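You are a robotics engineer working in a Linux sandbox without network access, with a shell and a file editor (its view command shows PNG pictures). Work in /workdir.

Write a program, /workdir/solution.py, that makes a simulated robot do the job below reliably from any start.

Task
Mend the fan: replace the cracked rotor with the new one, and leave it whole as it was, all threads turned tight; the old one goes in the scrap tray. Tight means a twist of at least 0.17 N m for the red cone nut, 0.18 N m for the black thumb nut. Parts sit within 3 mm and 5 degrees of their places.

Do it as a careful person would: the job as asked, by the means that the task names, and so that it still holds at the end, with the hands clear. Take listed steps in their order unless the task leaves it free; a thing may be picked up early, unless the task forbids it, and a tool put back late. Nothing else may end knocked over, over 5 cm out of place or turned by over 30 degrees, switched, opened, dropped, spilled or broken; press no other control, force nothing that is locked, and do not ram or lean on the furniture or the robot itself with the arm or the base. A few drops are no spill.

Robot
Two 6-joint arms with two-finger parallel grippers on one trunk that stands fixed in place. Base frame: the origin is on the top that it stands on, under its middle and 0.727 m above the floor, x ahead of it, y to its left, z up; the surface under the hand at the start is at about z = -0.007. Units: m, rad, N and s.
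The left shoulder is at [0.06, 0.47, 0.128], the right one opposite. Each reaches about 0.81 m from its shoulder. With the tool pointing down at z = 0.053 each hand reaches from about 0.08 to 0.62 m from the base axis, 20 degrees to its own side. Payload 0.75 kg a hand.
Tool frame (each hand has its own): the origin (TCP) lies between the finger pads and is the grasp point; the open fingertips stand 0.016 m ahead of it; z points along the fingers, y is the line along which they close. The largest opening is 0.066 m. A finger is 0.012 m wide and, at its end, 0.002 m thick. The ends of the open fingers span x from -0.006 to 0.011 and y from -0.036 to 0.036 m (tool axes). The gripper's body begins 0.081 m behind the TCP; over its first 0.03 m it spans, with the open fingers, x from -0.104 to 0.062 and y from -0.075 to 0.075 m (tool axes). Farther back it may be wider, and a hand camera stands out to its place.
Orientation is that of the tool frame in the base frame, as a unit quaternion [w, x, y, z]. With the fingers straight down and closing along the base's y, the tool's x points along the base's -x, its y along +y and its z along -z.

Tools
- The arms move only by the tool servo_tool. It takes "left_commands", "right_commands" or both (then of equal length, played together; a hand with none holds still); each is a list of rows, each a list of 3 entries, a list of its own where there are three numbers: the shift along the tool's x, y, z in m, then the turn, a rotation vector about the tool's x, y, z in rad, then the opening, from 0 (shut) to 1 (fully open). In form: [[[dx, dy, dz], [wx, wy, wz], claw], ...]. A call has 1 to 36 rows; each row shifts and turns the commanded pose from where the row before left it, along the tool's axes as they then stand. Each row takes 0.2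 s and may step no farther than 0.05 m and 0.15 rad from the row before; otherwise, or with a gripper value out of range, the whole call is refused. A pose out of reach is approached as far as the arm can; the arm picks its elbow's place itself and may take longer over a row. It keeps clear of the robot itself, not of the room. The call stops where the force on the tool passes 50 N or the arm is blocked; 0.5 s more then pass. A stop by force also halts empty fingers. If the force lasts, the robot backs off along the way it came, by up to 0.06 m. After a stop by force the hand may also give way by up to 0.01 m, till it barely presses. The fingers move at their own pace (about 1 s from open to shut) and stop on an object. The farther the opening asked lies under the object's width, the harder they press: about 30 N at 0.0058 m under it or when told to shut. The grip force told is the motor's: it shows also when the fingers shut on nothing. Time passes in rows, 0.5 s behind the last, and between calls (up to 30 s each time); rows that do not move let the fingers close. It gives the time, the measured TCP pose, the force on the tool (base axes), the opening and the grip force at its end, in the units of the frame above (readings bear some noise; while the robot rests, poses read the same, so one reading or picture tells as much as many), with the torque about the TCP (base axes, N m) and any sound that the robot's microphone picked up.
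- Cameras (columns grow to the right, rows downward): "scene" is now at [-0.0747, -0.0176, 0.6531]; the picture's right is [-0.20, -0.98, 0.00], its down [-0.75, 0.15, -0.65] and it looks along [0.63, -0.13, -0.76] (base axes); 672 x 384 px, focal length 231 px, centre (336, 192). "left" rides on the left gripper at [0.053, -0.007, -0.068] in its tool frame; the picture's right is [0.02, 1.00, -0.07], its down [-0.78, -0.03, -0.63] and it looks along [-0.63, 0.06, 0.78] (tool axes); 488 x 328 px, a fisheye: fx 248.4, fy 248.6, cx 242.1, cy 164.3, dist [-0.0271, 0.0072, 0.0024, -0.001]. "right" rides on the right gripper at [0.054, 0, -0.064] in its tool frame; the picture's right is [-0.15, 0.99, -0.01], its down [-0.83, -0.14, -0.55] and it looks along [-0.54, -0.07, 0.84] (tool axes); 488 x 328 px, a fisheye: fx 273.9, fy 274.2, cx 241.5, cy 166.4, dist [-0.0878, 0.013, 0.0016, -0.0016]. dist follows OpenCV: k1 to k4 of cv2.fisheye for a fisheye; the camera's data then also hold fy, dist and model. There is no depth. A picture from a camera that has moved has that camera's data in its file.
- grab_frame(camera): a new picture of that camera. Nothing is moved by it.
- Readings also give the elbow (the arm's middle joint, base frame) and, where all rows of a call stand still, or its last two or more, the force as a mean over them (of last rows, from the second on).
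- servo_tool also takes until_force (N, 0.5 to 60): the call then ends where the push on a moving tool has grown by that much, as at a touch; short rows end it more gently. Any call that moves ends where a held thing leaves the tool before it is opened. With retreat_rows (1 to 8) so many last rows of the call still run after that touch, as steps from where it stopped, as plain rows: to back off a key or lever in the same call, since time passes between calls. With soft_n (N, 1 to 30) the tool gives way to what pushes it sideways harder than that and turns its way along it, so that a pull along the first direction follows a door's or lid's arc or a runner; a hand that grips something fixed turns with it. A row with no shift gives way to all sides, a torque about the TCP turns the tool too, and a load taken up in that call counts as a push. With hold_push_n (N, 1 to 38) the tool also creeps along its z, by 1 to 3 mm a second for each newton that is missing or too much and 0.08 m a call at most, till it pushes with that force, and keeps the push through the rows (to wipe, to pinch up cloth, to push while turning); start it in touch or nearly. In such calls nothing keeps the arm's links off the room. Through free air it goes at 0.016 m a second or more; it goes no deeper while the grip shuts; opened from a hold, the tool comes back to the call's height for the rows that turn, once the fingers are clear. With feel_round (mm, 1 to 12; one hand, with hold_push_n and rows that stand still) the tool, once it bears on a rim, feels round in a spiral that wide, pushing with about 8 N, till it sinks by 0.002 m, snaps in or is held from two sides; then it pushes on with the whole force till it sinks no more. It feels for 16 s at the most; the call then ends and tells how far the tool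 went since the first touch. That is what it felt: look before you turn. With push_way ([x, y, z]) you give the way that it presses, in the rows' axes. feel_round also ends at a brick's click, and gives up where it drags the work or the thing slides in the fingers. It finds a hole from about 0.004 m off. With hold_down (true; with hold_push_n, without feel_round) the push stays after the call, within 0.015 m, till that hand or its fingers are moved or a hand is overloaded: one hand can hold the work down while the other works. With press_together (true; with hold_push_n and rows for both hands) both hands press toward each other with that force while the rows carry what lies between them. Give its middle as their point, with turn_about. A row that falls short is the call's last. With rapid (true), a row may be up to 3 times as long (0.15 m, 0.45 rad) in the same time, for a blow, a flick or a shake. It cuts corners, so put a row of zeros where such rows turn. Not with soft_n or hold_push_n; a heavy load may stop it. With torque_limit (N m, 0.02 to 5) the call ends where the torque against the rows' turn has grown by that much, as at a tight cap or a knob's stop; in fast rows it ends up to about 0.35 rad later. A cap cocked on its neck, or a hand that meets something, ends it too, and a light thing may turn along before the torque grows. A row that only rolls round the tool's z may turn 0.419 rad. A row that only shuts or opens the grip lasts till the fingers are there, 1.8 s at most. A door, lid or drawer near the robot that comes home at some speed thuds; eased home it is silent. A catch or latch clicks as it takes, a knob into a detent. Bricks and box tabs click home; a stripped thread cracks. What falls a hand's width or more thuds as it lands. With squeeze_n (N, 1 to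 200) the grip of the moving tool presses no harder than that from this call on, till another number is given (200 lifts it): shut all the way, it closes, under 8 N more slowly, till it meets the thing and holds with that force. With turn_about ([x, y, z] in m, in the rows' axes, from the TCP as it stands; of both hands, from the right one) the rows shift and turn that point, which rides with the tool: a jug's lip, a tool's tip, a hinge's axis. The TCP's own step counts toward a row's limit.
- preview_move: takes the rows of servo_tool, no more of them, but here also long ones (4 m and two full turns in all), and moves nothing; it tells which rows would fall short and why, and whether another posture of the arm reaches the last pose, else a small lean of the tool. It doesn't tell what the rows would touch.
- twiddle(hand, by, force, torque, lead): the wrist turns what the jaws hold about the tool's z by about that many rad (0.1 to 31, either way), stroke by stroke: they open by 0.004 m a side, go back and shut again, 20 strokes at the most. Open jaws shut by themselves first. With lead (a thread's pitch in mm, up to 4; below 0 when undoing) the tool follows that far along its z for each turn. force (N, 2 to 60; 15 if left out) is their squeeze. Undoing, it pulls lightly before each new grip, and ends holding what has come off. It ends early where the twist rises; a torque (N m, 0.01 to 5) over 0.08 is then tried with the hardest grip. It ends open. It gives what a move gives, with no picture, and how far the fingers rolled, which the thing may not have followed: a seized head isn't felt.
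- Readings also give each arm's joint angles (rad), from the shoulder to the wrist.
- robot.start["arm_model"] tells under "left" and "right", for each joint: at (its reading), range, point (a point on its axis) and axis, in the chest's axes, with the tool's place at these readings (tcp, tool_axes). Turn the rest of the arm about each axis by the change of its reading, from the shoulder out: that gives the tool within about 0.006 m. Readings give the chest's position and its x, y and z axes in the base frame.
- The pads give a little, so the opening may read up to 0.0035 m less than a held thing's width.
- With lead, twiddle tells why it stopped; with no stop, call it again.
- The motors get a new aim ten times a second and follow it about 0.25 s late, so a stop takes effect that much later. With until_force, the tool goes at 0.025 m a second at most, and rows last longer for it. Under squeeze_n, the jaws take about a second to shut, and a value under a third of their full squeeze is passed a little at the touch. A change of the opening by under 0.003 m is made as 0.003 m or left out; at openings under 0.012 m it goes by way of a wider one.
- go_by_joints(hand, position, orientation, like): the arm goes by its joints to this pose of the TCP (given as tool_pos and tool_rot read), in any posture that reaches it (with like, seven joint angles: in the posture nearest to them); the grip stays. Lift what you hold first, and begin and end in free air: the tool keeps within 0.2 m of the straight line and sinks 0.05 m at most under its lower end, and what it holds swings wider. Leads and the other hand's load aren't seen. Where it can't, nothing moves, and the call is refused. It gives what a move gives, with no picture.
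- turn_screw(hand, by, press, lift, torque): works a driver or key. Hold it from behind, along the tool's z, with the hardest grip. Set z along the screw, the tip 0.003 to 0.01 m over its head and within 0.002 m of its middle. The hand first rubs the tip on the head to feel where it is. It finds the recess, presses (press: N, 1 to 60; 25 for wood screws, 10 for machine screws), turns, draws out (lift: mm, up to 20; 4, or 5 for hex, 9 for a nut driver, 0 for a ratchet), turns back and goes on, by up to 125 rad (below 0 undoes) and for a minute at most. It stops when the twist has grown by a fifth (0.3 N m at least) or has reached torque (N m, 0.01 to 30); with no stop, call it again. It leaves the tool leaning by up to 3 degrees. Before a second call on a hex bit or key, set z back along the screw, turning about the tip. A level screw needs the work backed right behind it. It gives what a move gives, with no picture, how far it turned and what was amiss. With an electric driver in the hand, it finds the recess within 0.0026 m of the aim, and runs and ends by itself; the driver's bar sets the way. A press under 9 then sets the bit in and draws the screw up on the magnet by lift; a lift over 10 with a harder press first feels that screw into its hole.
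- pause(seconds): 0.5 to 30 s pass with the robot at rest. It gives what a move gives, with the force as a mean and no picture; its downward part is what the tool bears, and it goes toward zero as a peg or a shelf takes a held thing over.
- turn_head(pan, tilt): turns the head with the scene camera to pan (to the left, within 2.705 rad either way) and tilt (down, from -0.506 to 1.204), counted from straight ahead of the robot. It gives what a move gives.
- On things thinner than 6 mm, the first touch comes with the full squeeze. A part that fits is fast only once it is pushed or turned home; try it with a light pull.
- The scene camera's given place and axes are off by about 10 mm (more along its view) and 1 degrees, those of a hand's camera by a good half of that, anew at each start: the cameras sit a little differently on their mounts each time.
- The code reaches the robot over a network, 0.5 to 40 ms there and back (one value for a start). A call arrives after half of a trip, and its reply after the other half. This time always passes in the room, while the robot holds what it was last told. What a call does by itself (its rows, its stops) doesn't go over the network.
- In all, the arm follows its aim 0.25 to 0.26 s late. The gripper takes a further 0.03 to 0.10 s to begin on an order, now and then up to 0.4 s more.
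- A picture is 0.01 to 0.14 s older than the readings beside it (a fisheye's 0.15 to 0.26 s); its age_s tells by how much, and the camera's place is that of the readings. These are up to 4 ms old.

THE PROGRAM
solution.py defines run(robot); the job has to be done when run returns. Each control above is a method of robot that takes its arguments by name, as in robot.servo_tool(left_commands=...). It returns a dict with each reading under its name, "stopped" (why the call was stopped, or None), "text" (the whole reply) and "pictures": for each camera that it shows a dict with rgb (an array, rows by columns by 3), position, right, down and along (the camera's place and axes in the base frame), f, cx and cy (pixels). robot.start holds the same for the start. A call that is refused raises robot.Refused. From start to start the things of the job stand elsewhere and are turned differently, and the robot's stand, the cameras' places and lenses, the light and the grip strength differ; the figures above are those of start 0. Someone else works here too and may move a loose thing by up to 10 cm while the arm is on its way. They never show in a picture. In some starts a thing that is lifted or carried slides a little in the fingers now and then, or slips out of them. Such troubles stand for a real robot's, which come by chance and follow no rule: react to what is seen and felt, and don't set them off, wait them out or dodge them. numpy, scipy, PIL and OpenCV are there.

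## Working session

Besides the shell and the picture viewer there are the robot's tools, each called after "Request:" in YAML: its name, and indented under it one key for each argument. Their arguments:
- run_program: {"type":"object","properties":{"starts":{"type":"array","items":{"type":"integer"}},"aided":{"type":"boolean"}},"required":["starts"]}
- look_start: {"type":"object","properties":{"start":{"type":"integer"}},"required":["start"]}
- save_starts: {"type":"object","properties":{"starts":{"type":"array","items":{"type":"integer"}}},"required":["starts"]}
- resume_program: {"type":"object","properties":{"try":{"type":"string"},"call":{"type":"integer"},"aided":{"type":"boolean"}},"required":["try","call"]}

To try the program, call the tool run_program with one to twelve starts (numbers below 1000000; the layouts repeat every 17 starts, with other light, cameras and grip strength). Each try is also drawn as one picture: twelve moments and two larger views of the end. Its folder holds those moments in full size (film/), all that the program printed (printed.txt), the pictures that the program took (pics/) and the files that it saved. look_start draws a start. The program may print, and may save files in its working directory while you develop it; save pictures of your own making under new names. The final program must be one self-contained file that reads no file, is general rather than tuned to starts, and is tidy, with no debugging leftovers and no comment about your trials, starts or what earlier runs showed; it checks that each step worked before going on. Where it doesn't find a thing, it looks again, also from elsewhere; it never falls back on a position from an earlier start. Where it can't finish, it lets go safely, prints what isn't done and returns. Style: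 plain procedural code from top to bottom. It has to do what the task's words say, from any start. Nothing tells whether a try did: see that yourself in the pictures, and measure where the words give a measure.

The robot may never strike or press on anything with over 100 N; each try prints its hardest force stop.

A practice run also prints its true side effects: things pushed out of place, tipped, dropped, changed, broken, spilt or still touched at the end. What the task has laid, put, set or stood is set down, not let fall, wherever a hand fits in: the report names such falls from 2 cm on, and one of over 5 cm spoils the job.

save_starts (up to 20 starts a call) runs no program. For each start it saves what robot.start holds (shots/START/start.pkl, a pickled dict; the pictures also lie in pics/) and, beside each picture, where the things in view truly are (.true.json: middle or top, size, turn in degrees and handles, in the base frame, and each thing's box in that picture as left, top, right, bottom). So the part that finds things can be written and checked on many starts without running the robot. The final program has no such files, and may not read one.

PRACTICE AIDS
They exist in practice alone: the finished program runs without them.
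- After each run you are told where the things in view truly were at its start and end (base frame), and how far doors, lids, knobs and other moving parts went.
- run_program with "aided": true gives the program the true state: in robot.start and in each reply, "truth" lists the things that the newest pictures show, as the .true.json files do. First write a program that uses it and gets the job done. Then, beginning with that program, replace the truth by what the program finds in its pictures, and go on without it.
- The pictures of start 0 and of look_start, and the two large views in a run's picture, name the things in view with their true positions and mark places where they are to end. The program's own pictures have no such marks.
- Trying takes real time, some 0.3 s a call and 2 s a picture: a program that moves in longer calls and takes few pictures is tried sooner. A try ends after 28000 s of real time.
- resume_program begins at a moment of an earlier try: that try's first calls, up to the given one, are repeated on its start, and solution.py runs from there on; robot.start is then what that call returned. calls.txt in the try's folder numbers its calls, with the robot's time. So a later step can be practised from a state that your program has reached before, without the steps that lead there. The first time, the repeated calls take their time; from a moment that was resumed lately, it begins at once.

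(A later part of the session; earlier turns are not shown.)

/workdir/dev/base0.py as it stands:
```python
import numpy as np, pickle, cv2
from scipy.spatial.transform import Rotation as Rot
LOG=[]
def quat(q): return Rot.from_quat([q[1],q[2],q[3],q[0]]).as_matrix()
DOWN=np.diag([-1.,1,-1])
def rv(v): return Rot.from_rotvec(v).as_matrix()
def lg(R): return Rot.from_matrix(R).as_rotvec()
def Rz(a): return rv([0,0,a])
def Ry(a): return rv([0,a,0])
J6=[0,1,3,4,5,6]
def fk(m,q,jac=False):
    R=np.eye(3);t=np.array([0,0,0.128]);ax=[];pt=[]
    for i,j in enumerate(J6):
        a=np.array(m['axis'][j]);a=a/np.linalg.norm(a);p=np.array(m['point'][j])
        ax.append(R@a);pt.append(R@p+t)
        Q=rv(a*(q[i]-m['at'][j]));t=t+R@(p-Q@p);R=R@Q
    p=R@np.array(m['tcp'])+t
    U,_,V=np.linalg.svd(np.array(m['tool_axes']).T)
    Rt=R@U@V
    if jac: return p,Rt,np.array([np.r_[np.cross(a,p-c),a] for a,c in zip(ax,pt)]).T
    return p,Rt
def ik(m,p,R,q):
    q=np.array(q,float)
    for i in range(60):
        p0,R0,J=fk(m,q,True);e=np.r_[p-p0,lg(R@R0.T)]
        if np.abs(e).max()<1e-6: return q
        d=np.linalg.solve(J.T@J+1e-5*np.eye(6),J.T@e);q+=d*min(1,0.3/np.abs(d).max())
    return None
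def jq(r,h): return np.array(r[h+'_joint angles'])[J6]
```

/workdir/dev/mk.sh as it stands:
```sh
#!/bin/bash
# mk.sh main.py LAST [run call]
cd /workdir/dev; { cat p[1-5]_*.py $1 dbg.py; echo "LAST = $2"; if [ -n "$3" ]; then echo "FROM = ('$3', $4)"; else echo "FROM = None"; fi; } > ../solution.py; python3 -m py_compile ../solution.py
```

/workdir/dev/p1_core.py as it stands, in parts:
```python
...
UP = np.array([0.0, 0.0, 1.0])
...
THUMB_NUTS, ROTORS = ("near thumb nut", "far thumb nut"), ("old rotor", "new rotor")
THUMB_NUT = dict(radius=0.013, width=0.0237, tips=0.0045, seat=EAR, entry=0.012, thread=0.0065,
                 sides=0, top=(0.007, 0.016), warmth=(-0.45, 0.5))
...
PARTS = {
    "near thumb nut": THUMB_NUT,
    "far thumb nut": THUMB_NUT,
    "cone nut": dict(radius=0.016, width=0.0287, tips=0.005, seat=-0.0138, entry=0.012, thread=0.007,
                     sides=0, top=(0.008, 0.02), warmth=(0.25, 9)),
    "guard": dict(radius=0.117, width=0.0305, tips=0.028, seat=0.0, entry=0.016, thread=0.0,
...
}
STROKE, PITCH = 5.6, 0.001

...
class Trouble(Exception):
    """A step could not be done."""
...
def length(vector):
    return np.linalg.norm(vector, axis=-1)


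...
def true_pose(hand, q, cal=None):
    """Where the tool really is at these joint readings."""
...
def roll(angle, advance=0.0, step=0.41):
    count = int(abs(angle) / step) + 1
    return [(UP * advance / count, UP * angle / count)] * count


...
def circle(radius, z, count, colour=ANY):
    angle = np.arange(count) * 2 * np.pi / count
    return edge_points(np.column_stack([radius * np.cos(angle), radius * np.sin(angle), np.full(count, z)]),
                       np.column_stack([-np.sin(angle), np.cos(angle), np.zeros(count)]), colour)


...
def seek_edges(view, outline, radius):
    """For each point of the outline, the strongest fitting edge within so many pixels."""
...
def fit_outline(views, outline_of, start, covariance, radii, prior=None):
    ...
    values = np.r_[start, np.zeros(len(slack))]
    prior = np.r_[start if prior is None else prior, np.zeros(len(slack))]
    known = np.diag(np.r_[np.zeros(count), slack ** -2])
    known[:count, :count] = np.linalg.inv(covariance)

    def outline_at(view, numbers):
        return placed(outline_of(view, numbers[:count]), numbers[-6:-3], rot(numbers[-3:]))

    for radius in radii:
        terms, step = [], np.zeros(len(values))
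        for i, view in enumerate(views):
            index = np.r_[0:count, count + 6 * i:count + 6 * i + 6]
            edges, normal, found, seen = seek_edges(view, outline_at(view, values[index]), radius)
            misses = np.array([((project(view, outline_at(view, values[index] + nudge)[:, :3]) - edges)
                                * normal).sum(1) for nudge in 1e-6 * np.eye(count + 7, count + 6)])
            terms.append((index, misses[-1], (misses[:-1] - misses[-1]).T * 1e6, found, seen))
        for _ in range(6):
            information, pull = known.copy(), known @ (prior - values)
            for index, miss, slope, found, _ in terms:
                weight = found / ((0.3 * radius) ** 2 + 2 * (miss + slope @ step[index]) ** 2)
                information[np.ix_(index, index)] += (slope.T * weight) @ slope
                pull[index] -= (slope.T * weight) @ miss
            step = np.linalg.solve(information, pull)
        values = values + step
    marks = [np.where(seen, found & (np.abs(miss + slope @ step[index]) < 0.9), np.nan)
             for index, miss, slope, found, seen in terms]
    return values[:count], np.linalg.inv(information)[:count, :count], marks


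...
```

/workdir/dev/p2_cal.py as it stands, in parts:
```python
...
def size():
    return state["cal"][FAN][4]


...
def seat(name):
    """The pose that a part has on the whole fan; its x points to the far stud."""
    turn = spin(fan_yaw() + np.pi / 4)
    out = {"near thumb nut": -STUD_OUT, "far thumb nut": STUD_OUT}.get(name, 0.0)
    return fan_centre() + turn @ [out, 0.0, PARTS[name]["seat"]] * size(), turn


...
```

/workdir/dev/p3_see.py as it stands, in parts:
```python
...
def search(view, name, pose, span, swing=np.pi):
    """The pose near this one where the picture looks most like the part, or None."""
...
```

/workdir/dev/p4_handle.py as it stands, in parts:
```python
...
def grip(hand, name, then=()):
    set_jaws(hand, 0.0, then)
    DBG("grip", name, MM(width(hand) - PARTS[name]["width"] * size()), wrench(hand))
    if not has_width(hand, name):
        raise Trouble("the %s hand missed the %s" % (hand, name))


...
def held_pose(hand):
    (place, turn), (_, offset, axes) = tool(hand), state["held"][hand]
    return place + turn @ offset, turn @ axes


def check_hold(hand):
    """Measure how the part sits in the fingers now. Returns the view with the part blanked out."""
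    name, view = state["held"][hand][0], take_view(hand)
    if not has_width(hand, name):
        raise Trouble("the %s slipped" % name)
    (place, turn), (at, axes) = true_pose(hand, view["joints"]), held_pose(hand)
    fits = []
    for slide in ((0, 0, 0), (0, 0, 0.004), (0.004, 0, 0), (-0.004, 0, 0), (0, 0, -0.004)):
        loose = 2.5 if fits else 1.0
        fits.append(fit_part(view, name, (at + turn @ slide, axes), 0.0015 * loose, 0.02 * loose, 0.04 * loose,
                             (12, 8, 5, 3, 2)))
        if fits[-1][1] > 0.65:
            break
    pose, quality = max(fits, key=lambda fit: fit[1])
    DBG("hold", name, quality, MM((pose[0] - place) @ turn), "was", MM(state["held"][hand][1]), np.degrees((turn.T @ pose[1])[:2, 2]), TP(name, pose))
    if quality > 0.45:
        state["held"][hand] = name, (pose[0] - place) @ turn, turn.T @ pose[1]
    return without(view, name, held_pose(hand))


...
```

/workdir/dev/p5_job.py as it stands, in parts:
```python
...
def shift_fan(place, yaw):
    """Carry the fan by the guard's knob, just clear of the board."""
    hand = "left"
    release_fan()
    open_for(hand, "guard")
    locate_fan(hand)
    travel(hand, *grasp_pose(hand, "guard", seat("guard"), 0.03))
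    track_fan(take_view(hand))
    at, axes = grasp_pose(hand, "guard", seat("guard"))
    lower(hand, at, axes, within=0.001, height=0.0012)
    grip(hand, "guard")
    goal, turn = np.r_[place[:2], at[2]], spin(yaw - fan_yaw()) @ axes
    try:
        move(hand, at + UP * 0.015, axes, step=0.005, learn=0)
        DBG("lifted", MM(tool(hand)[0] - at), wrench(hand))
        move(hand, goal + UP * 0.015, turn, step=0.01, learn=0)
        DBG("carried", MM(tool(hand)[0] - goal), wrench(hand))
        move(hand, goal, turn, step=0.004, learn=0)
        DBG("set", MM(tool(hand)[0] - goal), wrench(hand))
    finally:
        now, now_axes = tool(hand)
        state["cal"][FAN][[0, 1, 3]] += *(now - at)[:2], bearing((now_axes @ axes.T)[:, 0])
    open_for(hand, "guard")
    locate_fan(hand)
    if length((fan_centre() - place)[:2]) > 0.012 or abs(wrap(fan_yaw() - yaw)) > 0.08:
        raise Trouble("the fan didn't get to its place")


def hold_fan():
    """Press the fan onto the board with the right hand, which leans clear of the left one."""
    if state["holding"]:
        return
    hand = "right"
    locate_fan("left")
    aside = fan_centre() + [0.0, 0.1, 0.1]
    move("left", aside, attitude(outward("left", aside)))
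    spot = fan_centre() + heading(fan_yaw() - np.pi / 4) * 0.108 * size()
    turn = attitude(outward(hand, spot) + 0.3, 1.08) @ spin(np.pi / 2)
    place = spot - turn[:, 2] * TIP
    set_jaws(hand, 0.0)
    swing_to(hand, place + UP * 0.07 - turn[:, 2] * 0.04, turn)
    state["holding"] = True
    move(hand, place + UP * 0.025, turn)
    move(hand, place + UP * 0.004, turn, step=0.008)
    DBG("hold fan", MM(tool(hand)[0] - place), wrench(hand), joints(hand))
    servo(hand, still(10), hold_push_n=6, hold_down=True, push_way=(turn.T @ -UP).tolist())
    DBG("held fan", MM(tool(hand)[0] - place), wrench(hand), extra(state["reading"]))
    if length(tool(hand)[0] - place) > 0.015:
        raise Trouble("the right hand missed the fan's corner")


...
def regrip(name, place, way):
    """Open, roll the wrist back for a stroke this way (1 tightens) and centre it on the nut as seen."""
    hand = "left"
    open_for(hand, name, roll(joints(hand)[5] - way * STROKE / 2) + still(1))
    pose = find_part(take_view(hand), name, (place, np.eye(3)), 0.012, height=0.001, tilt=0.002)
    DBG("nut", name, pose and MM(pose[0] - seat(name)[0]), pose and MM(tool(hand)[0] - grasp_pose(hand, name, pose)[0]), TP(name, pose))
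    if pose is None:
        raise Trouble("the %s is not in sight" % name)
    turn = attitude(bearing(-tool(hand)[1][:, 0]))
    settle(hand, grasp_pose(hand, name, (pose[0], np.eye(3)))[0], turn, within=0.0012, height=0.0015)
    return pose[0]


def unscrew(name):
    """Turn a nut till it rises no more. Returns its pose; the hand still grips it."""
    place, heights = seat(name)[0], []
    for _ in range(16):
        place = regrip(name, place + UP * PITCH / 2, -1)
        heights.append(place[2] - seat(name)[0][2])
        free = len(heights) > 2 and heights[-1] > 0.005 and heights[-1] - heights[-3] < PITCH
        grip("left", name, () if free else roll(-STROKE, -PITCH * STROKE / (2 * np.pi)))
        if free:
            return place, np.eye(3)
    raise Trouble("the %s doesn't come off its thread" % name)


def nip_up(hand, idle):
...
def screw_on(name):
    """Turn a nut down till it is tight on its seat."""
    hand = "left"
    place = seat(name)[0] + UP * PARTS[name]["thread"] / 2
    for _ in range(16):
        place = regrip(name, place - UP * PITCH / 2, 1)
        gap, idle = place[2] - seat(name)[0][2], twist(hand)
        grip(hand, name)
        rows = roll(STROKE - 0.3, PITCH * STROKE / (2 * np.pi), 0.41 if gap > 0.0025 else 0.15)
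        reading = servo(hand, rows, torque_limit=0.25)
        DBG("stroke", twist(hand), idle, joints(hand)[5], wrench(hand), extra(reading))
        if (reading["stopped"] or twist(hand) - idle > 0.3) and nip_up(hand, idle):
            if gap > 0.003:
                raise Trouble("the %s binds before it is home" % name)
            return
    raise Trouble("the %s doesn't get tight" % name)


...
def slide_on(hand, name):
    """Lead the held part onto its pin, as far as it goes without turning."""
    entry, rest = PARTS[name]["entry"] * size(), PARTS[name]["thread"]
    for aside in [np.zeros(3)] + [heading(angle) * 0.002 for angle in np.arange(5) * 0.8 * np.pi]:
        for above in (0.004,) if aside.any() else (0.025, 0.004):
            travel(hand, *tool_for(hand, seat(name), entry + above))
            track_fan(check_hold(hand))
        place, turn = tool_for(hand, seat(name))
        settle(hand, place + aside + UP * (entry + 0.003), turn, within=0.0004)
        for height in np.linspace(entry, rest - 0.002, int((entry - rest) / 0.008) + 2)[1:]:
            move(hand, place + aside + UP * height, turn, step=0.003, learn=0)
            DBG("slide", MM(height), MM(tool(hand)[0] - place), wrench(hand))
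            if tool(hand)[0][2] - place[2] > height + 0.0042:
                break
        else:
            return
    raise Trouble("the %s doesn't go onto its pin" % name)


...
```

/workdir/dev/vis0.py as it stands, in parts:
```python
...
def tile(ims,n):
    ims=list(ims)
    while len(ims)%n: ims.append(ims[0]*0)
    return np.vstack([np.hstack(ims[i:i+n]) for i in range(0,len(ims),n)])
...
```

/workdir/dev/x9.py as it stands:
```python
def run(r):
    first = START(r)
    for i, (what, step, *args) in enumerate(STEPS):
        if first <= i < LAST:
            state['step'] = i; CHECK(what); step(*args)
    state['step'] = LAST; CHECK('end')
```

```bash
cd /workdir/dev && wc -l p*.py ../solution.py && cut -c1-260 ../runs/015_start0/dbg.txt; cut -c1-260 ../runs/015_start3/dbg.txt
```

```text
   482 p1_core.py
   161 p2_cal.py
   164 p3_see.py
   233 p4_handle.py
   332 p5_job.py
  1439 ../solution.py
  2811 total
[0 0s] CHECK checking the hands' cameras
[11 13s] mount left 0.975 [ 1.8114  2.6254  1.2117  4.5349  4.4563 -1.0742]
[18 19s] mount right 1.0 [-0.0885  0.816   7.5708  3.7051  8.3276  2.3344]
[18 19s] CHECK finding the fan
[19 19s] search whole fan 31 0.6528 [-20.2  91.1   0. ]
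[19 19s] search whole fan 30 0.8799 [-20.2  91.1   0. ]
[19 19s] search whole fan 27 0.7218 [-20.2  81.    0. ]
[19 19s] bench [0.78, 0.79, 0.65]
[29 36s] arm left [(0.92, 0.83), (0.89, 0.98), (0.85, 0.8), (0.88, 0.69), (0.92, 0.82)] [-0.565  -0.2208 -0.066   1.0606  2.2239 -3.141 ] [ 0.3017  0.1584  0.0717 -0.1453  0.9525] [0.0049 0.0045 0.0032 0.0135 0.0036]
[41 58s] arm right [(0.89, 1.0), (0.79, 0.98), (0.84, 1.0), (0.91, 1.0), (0.77, 1.0)] [ 0.967   0.2313  0.0726 -2.193  -0.5523 -1.1349] [ 0.3031  0.1584  0.0709 -0.1445  0.9535] [0.0025 0.0026 0.0026 0.0051 0.0028]
[41 58s] diagonal [(5.340801033621034, -1.7152890292515561), (-0.4515931037002494, -0.14449270245665963)]
[41 58s] search new rotor 3829 0.6677 [-105.    40.8    0. ]
[41 58s] fit new rotor 19 [-2.7 -2.   0.5 -0.8 -2.3 33.4] 0.97
[41 58s] loose new rotor 19 [214.7 -89.3   5.6] 0.5 [-0.1329  0.0431] ([0.219, -0.091, 0.013], -8.0, 0)
[41 58s] search tray 7930 0.8596 [ 52.5 -93.3   0. ]
[41 58s] fit tray 19 [-0.3 -3.   0.7 -0.7 -3.8 30.1] 0.54
[41 58s] loose tray 19 [ 374.7 -224.5    5.8] 0.7 [-0.2175  0.0355] ([0.377, -0.228, 0.012], -79.0, 0)
[41 58s] CHECK making room for the fan
[43 63s] search new rotor 1225 0.8646 [ 1.1 -2.2  0. ]
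[43 63s] fit new rotor 43 [ 0.   0.9 -1.8  0.9 -1.5  5.4] 0.86
[43 63s] loose new rotor 43 [215.8 -90.6   3.8] -1.3 [-0.218 -0.011] ([0.219, -0.091, 0.013], -8.0, 0)
[46 66s] search new rotor 1225 0.87 [0. 0. 0.]
[46 66s] fit new rotor 46 [ 0.2  0.2 -0.   1.   1.1  0.5] 0.88
[46 66s] loose new rotor 46 [216.  -90.4   3.8] -1.3 [-0.1571 -0.0692] ([0.219, -0.091, 0.013], -8.0, 0)
[49 71s] search new rotor 625 0.9071 [-1.  0.  0.]
[49 71s] fit new rotor 49 [ 0.4  0.4 -0.2  1.   1.   0.5] 0.86
[49 71s] loose new rotor 49 [215.4 -90.    3.6] -1.5 [-0.1017 -0.1264] ([0.219, -0.091, 0.013], -8.0, 0)
[54 78s] grip new rotor -0.1 F[-0.1, -2.1, 0.3] T0.04
[58 85s] real 76 cpu 9
[0 0s] CHECK checking the hands' cameras
[11 12s] mount left 0.985 [-1.4844  1.5281  1.6332  1.7407  2.5146 -9.0737]
[18 19s] mount right 0.995 [-0.0624 -3.5686 -3.3073 -3.5979  4.886  11.1253]
[18 19s] CHECK finding the fan
[19 19s] search whole fan 43 0.5711 [-20.   5.   0.]
[19 19s] search whole fan 39 0.6968 [-15.  15.   0.]
[19 19s] search whole fan 35 0.6979 [-15.  10.   0.]
[19 19s] bench [0.52, 0.89, 0.59]
[29 36s] arm left [(0.87, 0.67), (0.89, 1.0), (0.88, 0.51), (0.99, 0.58), (0.85, 0.58)] [-1.0283 -0.0191 -0.1037  2.3254  1.2127 -0.3727] [ 0.3477  0.0632  0.0727 -0.0372  1.0325] [0.0058 0.0048 0.0032 0.0137 0.0043]
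[41 59s] arm right [(0.82, 0.93), (0.91, 0.81), (0.84, 0.97), (0.79, 0.98), (0.92, 0.86)] [-0.8934 -0.0849  0.3129  2.8324 -0.9799 -1.7243] [ 0.3495  0.0645  0.072  -0.0339  1.0327] [0.0027 0.0026 0.0025 0.0056 0.0033]
[41 59s] diagonal [(5.008544736736645, -1.6047228432828153), (-0.33782343841694323, -0.033926516487918834)]
[41 59s] search new rotor 4749 0.7401 [-180.8   -5.8   -9.3]
[41 59s] fit new rotor 19 [-0.3  1.1  0.6 -0.9 -2.4  2.5] 0.71
[41 59s] loose new rotor 19 [ 181.8 -169.    -8. ] -8.7 [-0.1365  0.0501] ([0.183, -0.158, 0.01], -153.0, 8)
[41 59s] search tray 4529 0.8528 [ 29.2 -99.2   0. ]
[41 59s] fit tray 19 [  1.2   4.7   0.8  -2.1  -6.6 -15.9] 0.59
[41 59s] loose tray 19 [ 393.3 -258.7    1.5] 0.8 [-0.3781  0.1206] ([0.396, -0.248, 0.011], 83.0, 0)
[41 59s] CHECK making room for the fan
[43 65s] search new rotor 841 0.7266 [ 5.4 16.1  0. ]
[43 65s] fit new rotor 43 [   0.7   -1.9    6.4  -10.8 -138.5  -17.6] 0.87
[43 65s] loose new rotor 43 [ 187.9 -154.8   -1.6] -2.3 [-8.0408  0.7403] ([0.183, -0.158, 0.01], -153.0, 8)
[45 68s] CHECK bringing the fan within reach of both hands
[48 73s] track 48 False [0.85 0.93 1.   0.75] 0.8837 76.0 0.381 [ 0.2 -0.   0.   0.9  0.3] [0.1 0.1 0.2] ([0.348, 0.062, 0.043], -92.0, 0)
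[50 77s] track 50 False [0.67 0.9  0.83 0.89] 0.814 70.0 0.6364 [-0.4  0.2  0.  -0.9  0.1] [-0.2  0.   0.2] ([0.348, 0.062, 0.043], -92.0, 0)
[53 81s] grip guard 0.1 F[-1.6, 3.0, -1.3] T0.02
[54 82s] lifted [-2.8  4.3  0.9] F[-5.8, 9.2, -13.9] T0.05
[55 85s] carried [-1.6  4.1  0.5] F[-0.9, 3.4, -3.1] T0.33
[56 87s] set [-0.9  3.4  0.7] F[-0.9, 1.6, 7.9] T0.05
[59 90s] track 59 False [0.84 0.92 0.62 0.92] 0.8889 72.0 0.46 [ -0.4   1.1  -0.1 -50.5   0.1] [ 0.3  0.1 -0.2] ([0.302, 0.023, 0.043], -28.0, 0)
[59 90s] CHECK taking off the near thumb nut
[61 92s] track 61 False [0.8  0.91 0.5  0.78] 0.825 66.0 0.52 [ 0.1 -0.3 -0.  -0.1 -0. ] [ 0.1 -0.  -0. ] ([0.302, 0.023, 0.043], -28.0, 0)
[66 101s] hold fan [2.3 0.4 5.4] F[-0.1, -0.8, 1.4] T0.03 [ 0.777  0.185  2.278  2.178  0.564 -0.946]
[67 104s] held fan [5.  3.3 1.2] F[1.2, -1.3, 7.7] T0.05 
[71 109s] track 71 False [0.83 0.   0.   0.86] 0.8462 33.0 0.1923 [ 0.3 -0.9 -0.   1.3  0.3] [ 0.2 -0.  -0. ] ([0.302, 0.023, 0.043], -28.0, 0)
[76 115s] search near thumb nut 625 0.4882 [0. 0. 0.]
[76 115s] fit near thumb nut 76 [ 0.1 -0.6  0.5 -0.   0.  -0. ] 0.6
[76 115s] nut near thumb nut [ 0.1 -0.6  1. ] [-0.2  1.4 -1.9] ([0.196, -0.01, 0.083], -28.0, 0)
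[79 122s] grip near thumb nut 0.1 F[1.6, -0.8, 0.8] T0.06
[81 126s] search near thumb nut 625 0.5397 [0. 1. 0.]
[81 126s] fit near thumb nut 81 [ 0.2 -0.4  0.4  0.2 -0.  -0. ] 0.56
[81 126s] nut near thumb nut [ 0.3 -0.   1.9] [-0.   0.8 -0.3] ([0.196, -0.009, 0.084], -68.0, 0)
[82 130s] grip near thumb nut 0.1 F[0.1, 5.2, -4.7] T0.06
[84 134s] search near thumb nut 625 0.5175 [0. 0. 0.]
[84 134s] fit near thumb nut 84 [-0.3  0.2 -0.8 -0.4 -0.3 -0. ] 0.61
[84 134s] nut near thumb nut [0.  0.1 1.6] [ 0.8 -0.3  0.6] ([0.196, -0.009, 0.085], -108.0, 0)
[85 138s] grip near thumb nut 0.1 F[0.8, 0.8, -1.5] T0.05
[87 141s] search near thumb nut 625 0.4833 [0. 1. 0.]
[87 141s] fit near thumb nut 87 [-0.4  0.1  0.6 -0.2 -0.3 -0. ] 0.69
[87 141s] nut near thumb nut [-0.4  1.2  2.7] [ 0.8 -0.5  0.9] ([0.196, -0.008, 0.086], -148.0, 0)
[88 145s] grip near thumb nut 0.5 F[1.3, -4.5, 3.4] T0.07
[90 150s] search near thumb nut 625 0.491 [0. 0. 0.]
[90 150s] fit near thumb nut 90 [ 0.3 -0.4  0.2 -0.2 -0.4 -0. ] 0.49
[90 150s] nut near thumb nut None None ([0.196, -0.008, 0.087], 170.0, 0)
[90 150s] real 222 cpu 9
```

```bash
cd /workdir/dev && cat > fits.py <<'E'
import sys,pickle,cv2,glob,numpy as np
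from vis0 import tile
ims=[];C={}
for a in sys.argv[1:]:
    if '_' in a: run=glob.glob(f'../runs/{a}')[0];V=pickle.load(open(f'{run}/views.pkl','rb'));F=pickle.load(open(f'{run}/fits.pkl','rb'));continue
    n=int(a);v=min(V,key=lambda e:abs(e[0]['n']-n))[0];f=[x for x in F if x[0]==v['n']][-1];px,m=f[2],f[3]
    ok=np.isfinite(m) if np.isfinite(m).any() else m!=9;c=(px[ok].min(0)+px[ok].max(0))/2;h=int(np.ptp(px[ok],axis=0).max()*.62)+10;s=200/h
    M=np.array([[-s,0,200+s*c[0]],[0,-s,200+s*c[1]]]);im=cv2.warpAffine((255*(v['rgb'][...,::-1]/255.)**0.6).astype(np.uint8),M,(400,400),flags=cv2.INTER_CUBIC)
    for p,k in zip(px@M[:,:2].T+M[:,2],m):
        if np.isfinite(k): cv2.circle(im,(int(round(p[0])),int(round(p[1]))),1,(0,255,0) if k else (0,0,255),-1)
    cv2.putText(im,str(v['n']),(5,20),0,.6,(0,255,255),2);ims.append(im)
cv2.imwrite('../pics/a.png',tile(ims,min(4,len(ims))))
E
python3 fits.py 015_start3 76 81 84 90
```

```text
(no output)
```

View /workdir/pics/a.png

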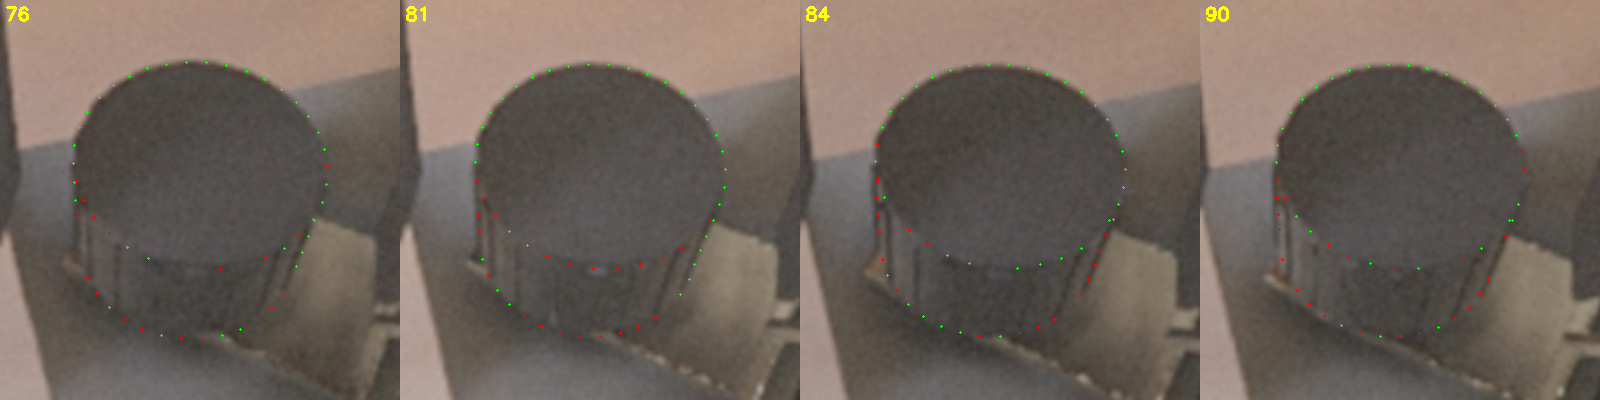

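```bash
cd /workdir/dev && cat > ed.py <<'E'
def sub(f,a,b,n=1):
    s=open(f).read()
    assert s.count(a)>=1,(f,a)
    assert n==0 or s.count(a)==n,(f,a,s.count(a))
    open(f,'w').write(s.replace(a,b))
def fn(f,name,new):
    import re
    s=open(f).read();i=s.index('def %s('%name);m=re.search(r'\n\n\n',s[i:])
    j=i+m.start() if m else len(s)
    open(f,'w').write(s[:i]+new.strip('\n')+s[j:] if new.strip() else s[:i]+s[j+3:])
E
python3 - <<'E'
from ed import *
sub('p1_core.py','''            edges, normal, found, seen = seek_edges(view, outline_at(view, values[index]), radius)
''','''            outline = outline_at(view, values[index])
            edges, normal, found, seen = seek_edges(view, outline, radius)
            tolerances[i] = np.maximum(0.9, 0.0005 * view["f"] / length(outline[:, :3]))
''')
sub('p1_core.py','''    for radius in radii:
        terms, step''','''    tolerances = {}
    for radius in radii:
        terms, step''')
sub('p1_core.py','''< 0.9), np.nan)
             for index, miss, slope, found, seen in terms]''','''< tolerances[i]), np.nan)
             for i, (index, miss, slope, found, seen) in enumerate(terms)]''')
sub('p1_core.py','thread=0.0065','thread=0.0068')
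sub('p1_core.py','thread=0.007,','thread=0.0074,')
sub('p4_handle.py','true_pose(hand, view["joints"]), held_pose(hand)','true_pose(hand, view["joints"])[:2], held_pose(hand)')
sub('p5_job.py','PARTS[name]["entry"] * size(), PARTS[name]["thread"]','PARTS[name]["entry"] * size(), PARTS[name]["thread"] * size()')
sub('p5_job.py','0.012, height=0.001, tilt=0.002)','0.012, height=0.0005, tilt=0.002, least=0.35)')
fn('p5_job.py','unscrew','''
def unscrew(name):
    """Turn a nut off the whole length of its thread. Returns its pose; the hand still grips it."""
    thread, place = PARTS[name]["thread"] * size(), seat(name)[0]
    for stroke in range(18):
        place = regrip(name, place, -1)
        grip("left", name, roll(-STROKE, -LEAD))
        risen = place[2] - seat(name)[0][2]
        place = place + UP * np.clip(thread - risen, 0.0, LEAD)
        if (stroke + 0.4) * LEAD > thread and risen > 0.6 * thread:
            return np.r_[place[:2], seat(name)[0][2] + thread], np.eye(3)
    raise Trouble("the %s doesn't come off its thread" % name)
''')
sub('p1_core.py','STROKE, PITCH = 5.6, 0.001','STROKE = 5.6\nLEAD = 0.001 * STROKE / (2 * np.pi)')
sub('p5_job.py','''PARTS[name]["thread"] / 2
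''','''PARTS[name]["thread"] * size()
''')
sub('p5_job.py','place - UP * PITCH / 2','place - UP * LEAD')
sub('p5_job.py','PITCH * STROKE / (2 * np.pi), 0.41','LEAD, 0.41')
sub('p5_job.py','UP * 0.015','UP * 0.02',2)
E
./mk.sh x9.py 16
```

```text
(no output)
```

Request:
run_program:
  starts: [0,3]
  aided: true

```text
start 0: the program ran to its end; ended at 1198 s after 721 calls; force stops 0; side effects: none; picture: runs/016_start0/film.png
truly, at the start (base frame, m): exhaust fan frame middle [0.306, 0.158, 0.043], turned -99.0 degrees; new rotor middle [0.219, -0.091, 0.013], turned -8.0 degrees; wire guard middle [0.306, 0.158, 0.087], turned -99.0 degrees; red cone nut middle [0.306, 0.158, 0.066], turned -99.0 degrees; black thumb nut middle [0.246, 0.24, 0.079], turned -99.0 degrees; black thumb nut middle [0.366, 0.076, 0.079], turned -99.0 degrees; cracked rotor middle [0.306, 0.155, 0.044], turned -99.0 degrees; scrap tray top [0.377, -0.228, 0.006], turned 101.0 degrees; fan repair board middle [0.325, 0.07, -0.002], turned -89.0 degrees; scrap tray middle [0.377, -0.228, 0.012], turned -79.0 degrees; exhaust fan leaflet middle [0.596, 0.085, 0.119], turned -88.0 degrees
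truly, at the end (base frame, m): exhaust fan frame middle [0.297, 0.163, 0.043], turned -99.0 degrees; new rotor middle [0.299, 0.161, 0.044], turned -54.0 degrees; wire guard middle [0.296, 0.163, 0.087], turned -99.0 degrees; red cone nut middle [0.297, 0.163, 0.066], turned 44.0 degrees; black thumb nut middle [0.237, 0.245, 0.079], turned 74.0 degrees; black thumb nut middle [0.357, 0.081, 0.079], turned 69.0 degrees; cracked rotor middle [0.38, -0.229, 0.017], turned -61.0 degrees; scrap tray top [0.377, -0.228, 0.006], turned 101.0 degrees; scrap tray middle [0.377, -0.228, 0.012], turned -79.0 degrees; fan repair board middle [0.325, 0.071, -0.002], turned -89.0 degrees; small teal t-shirt middle [0.169, -0.692, 0.028], its own corners (two of the hem, then the upper outer ends) [[0.095, -0.688, -0.005], [0.16, -0.684, -0.005], [0.223, -0.78, -0.006], [0.112, -0.607, -0.006]], the middle of its top edge [0.259, -0.711, -0.005], 21% lying open; exhaust fan leaflet middle [0.596, 0.085, 0.119], turned -88.0 degrees

start 3: the program ran to its end; ended at 549 s after 309 calls; force stops 0; side effects: none; picture: runs/016_start3/film.png
truly, at the start (base frame, m): exhaust fan frame middle [0.348, 0.062, 0.043], turned -92.0 degrees; new rotor middle [0.183, -0.158, 0.01], turned -153.0 degrees; wire guard middle [0.348, 0.062, 0.092], turned -92.0 degrees; red cone nut middle [0.348, 0.062, 0.069], turned -92.0 degrees; black thumb nut middle [0.273, 0.143, 0.083], turned -92.0 degrees; black thumb nut middle [0.424, -0.018, 0.083], turned -92.0 degrees; cracked rotor middle [0.349, 0.06, 0.045], turned -92.0 degrees; scrap tray top [0.396, -0.248, 0.004], turned -97.0 degrees; fan repair board middle [0.364, 0.051, -0.005], turned -96.0 degrees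; scrap tray middle [0.396, -0.248, 0.011], turned 83.0 degrees; exhaust fan leaflet middle [0.641, 0.032, 0.114], turned -98.0 degrees
truly, at the end (base frame, m): exhaust fan frame middle [0.302, 0.022, 0.043], turned -26.0 degrees; new rotor middle [0.182, -0.158, 0.01], turned -153.0 degrees; wire guard middle [0.405, 0.368, 0.019], turned 29.0 degrees; red cone nut middle [0.33, 0.221, 0.011], turned 146.0 degrees; black thumb nut middle [0.274, 0.224, 0.008], turned -153.0 degrees; black thumb nut middle [0.282, 0.285, 0.008], turned -172.0 degrees; cracked rotor middle [0.304, 0.022, 0.045], turned -26.0 degrees; scrap tray top [0.396, -0.248, 0.004], turned -97.0 degrees; fan repair board middle [0.364, 0.051, -0.005], turned -96.0 degrees; scrap tray middle [0.396, -0.248, 0.011], turned 83.0 degrees; exhaust fan leaflet middle [0.641, 0.032, 0.114], turned -98.0 degrees
Traceback (most recent call last):
  File "solution.py", line 1424, in run
    try: _run(Spy(r))
         ~~~~^^^^^^^^
  File "solution.py", line 1381, in run
    state['step'] = i; CHECK(what); step(*args)
                                    ~~~~^^^^^^^
  File "solution.py", line 1290, in scrap_old_rotor
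    (fetch if name in state["loose"] else take_off)(hand, name)
    ~~~~~~~~~~~~~~~~~~~~~~~~~~~~~~~~~~~~~~~~~~~~~~~^^^^^^^^^^^^
  File "solution.py", line 1269, in take_off
    raise Trouble("the %s is still fast" % name)
<run_path>.Trouble: the old rotor is still fast
```

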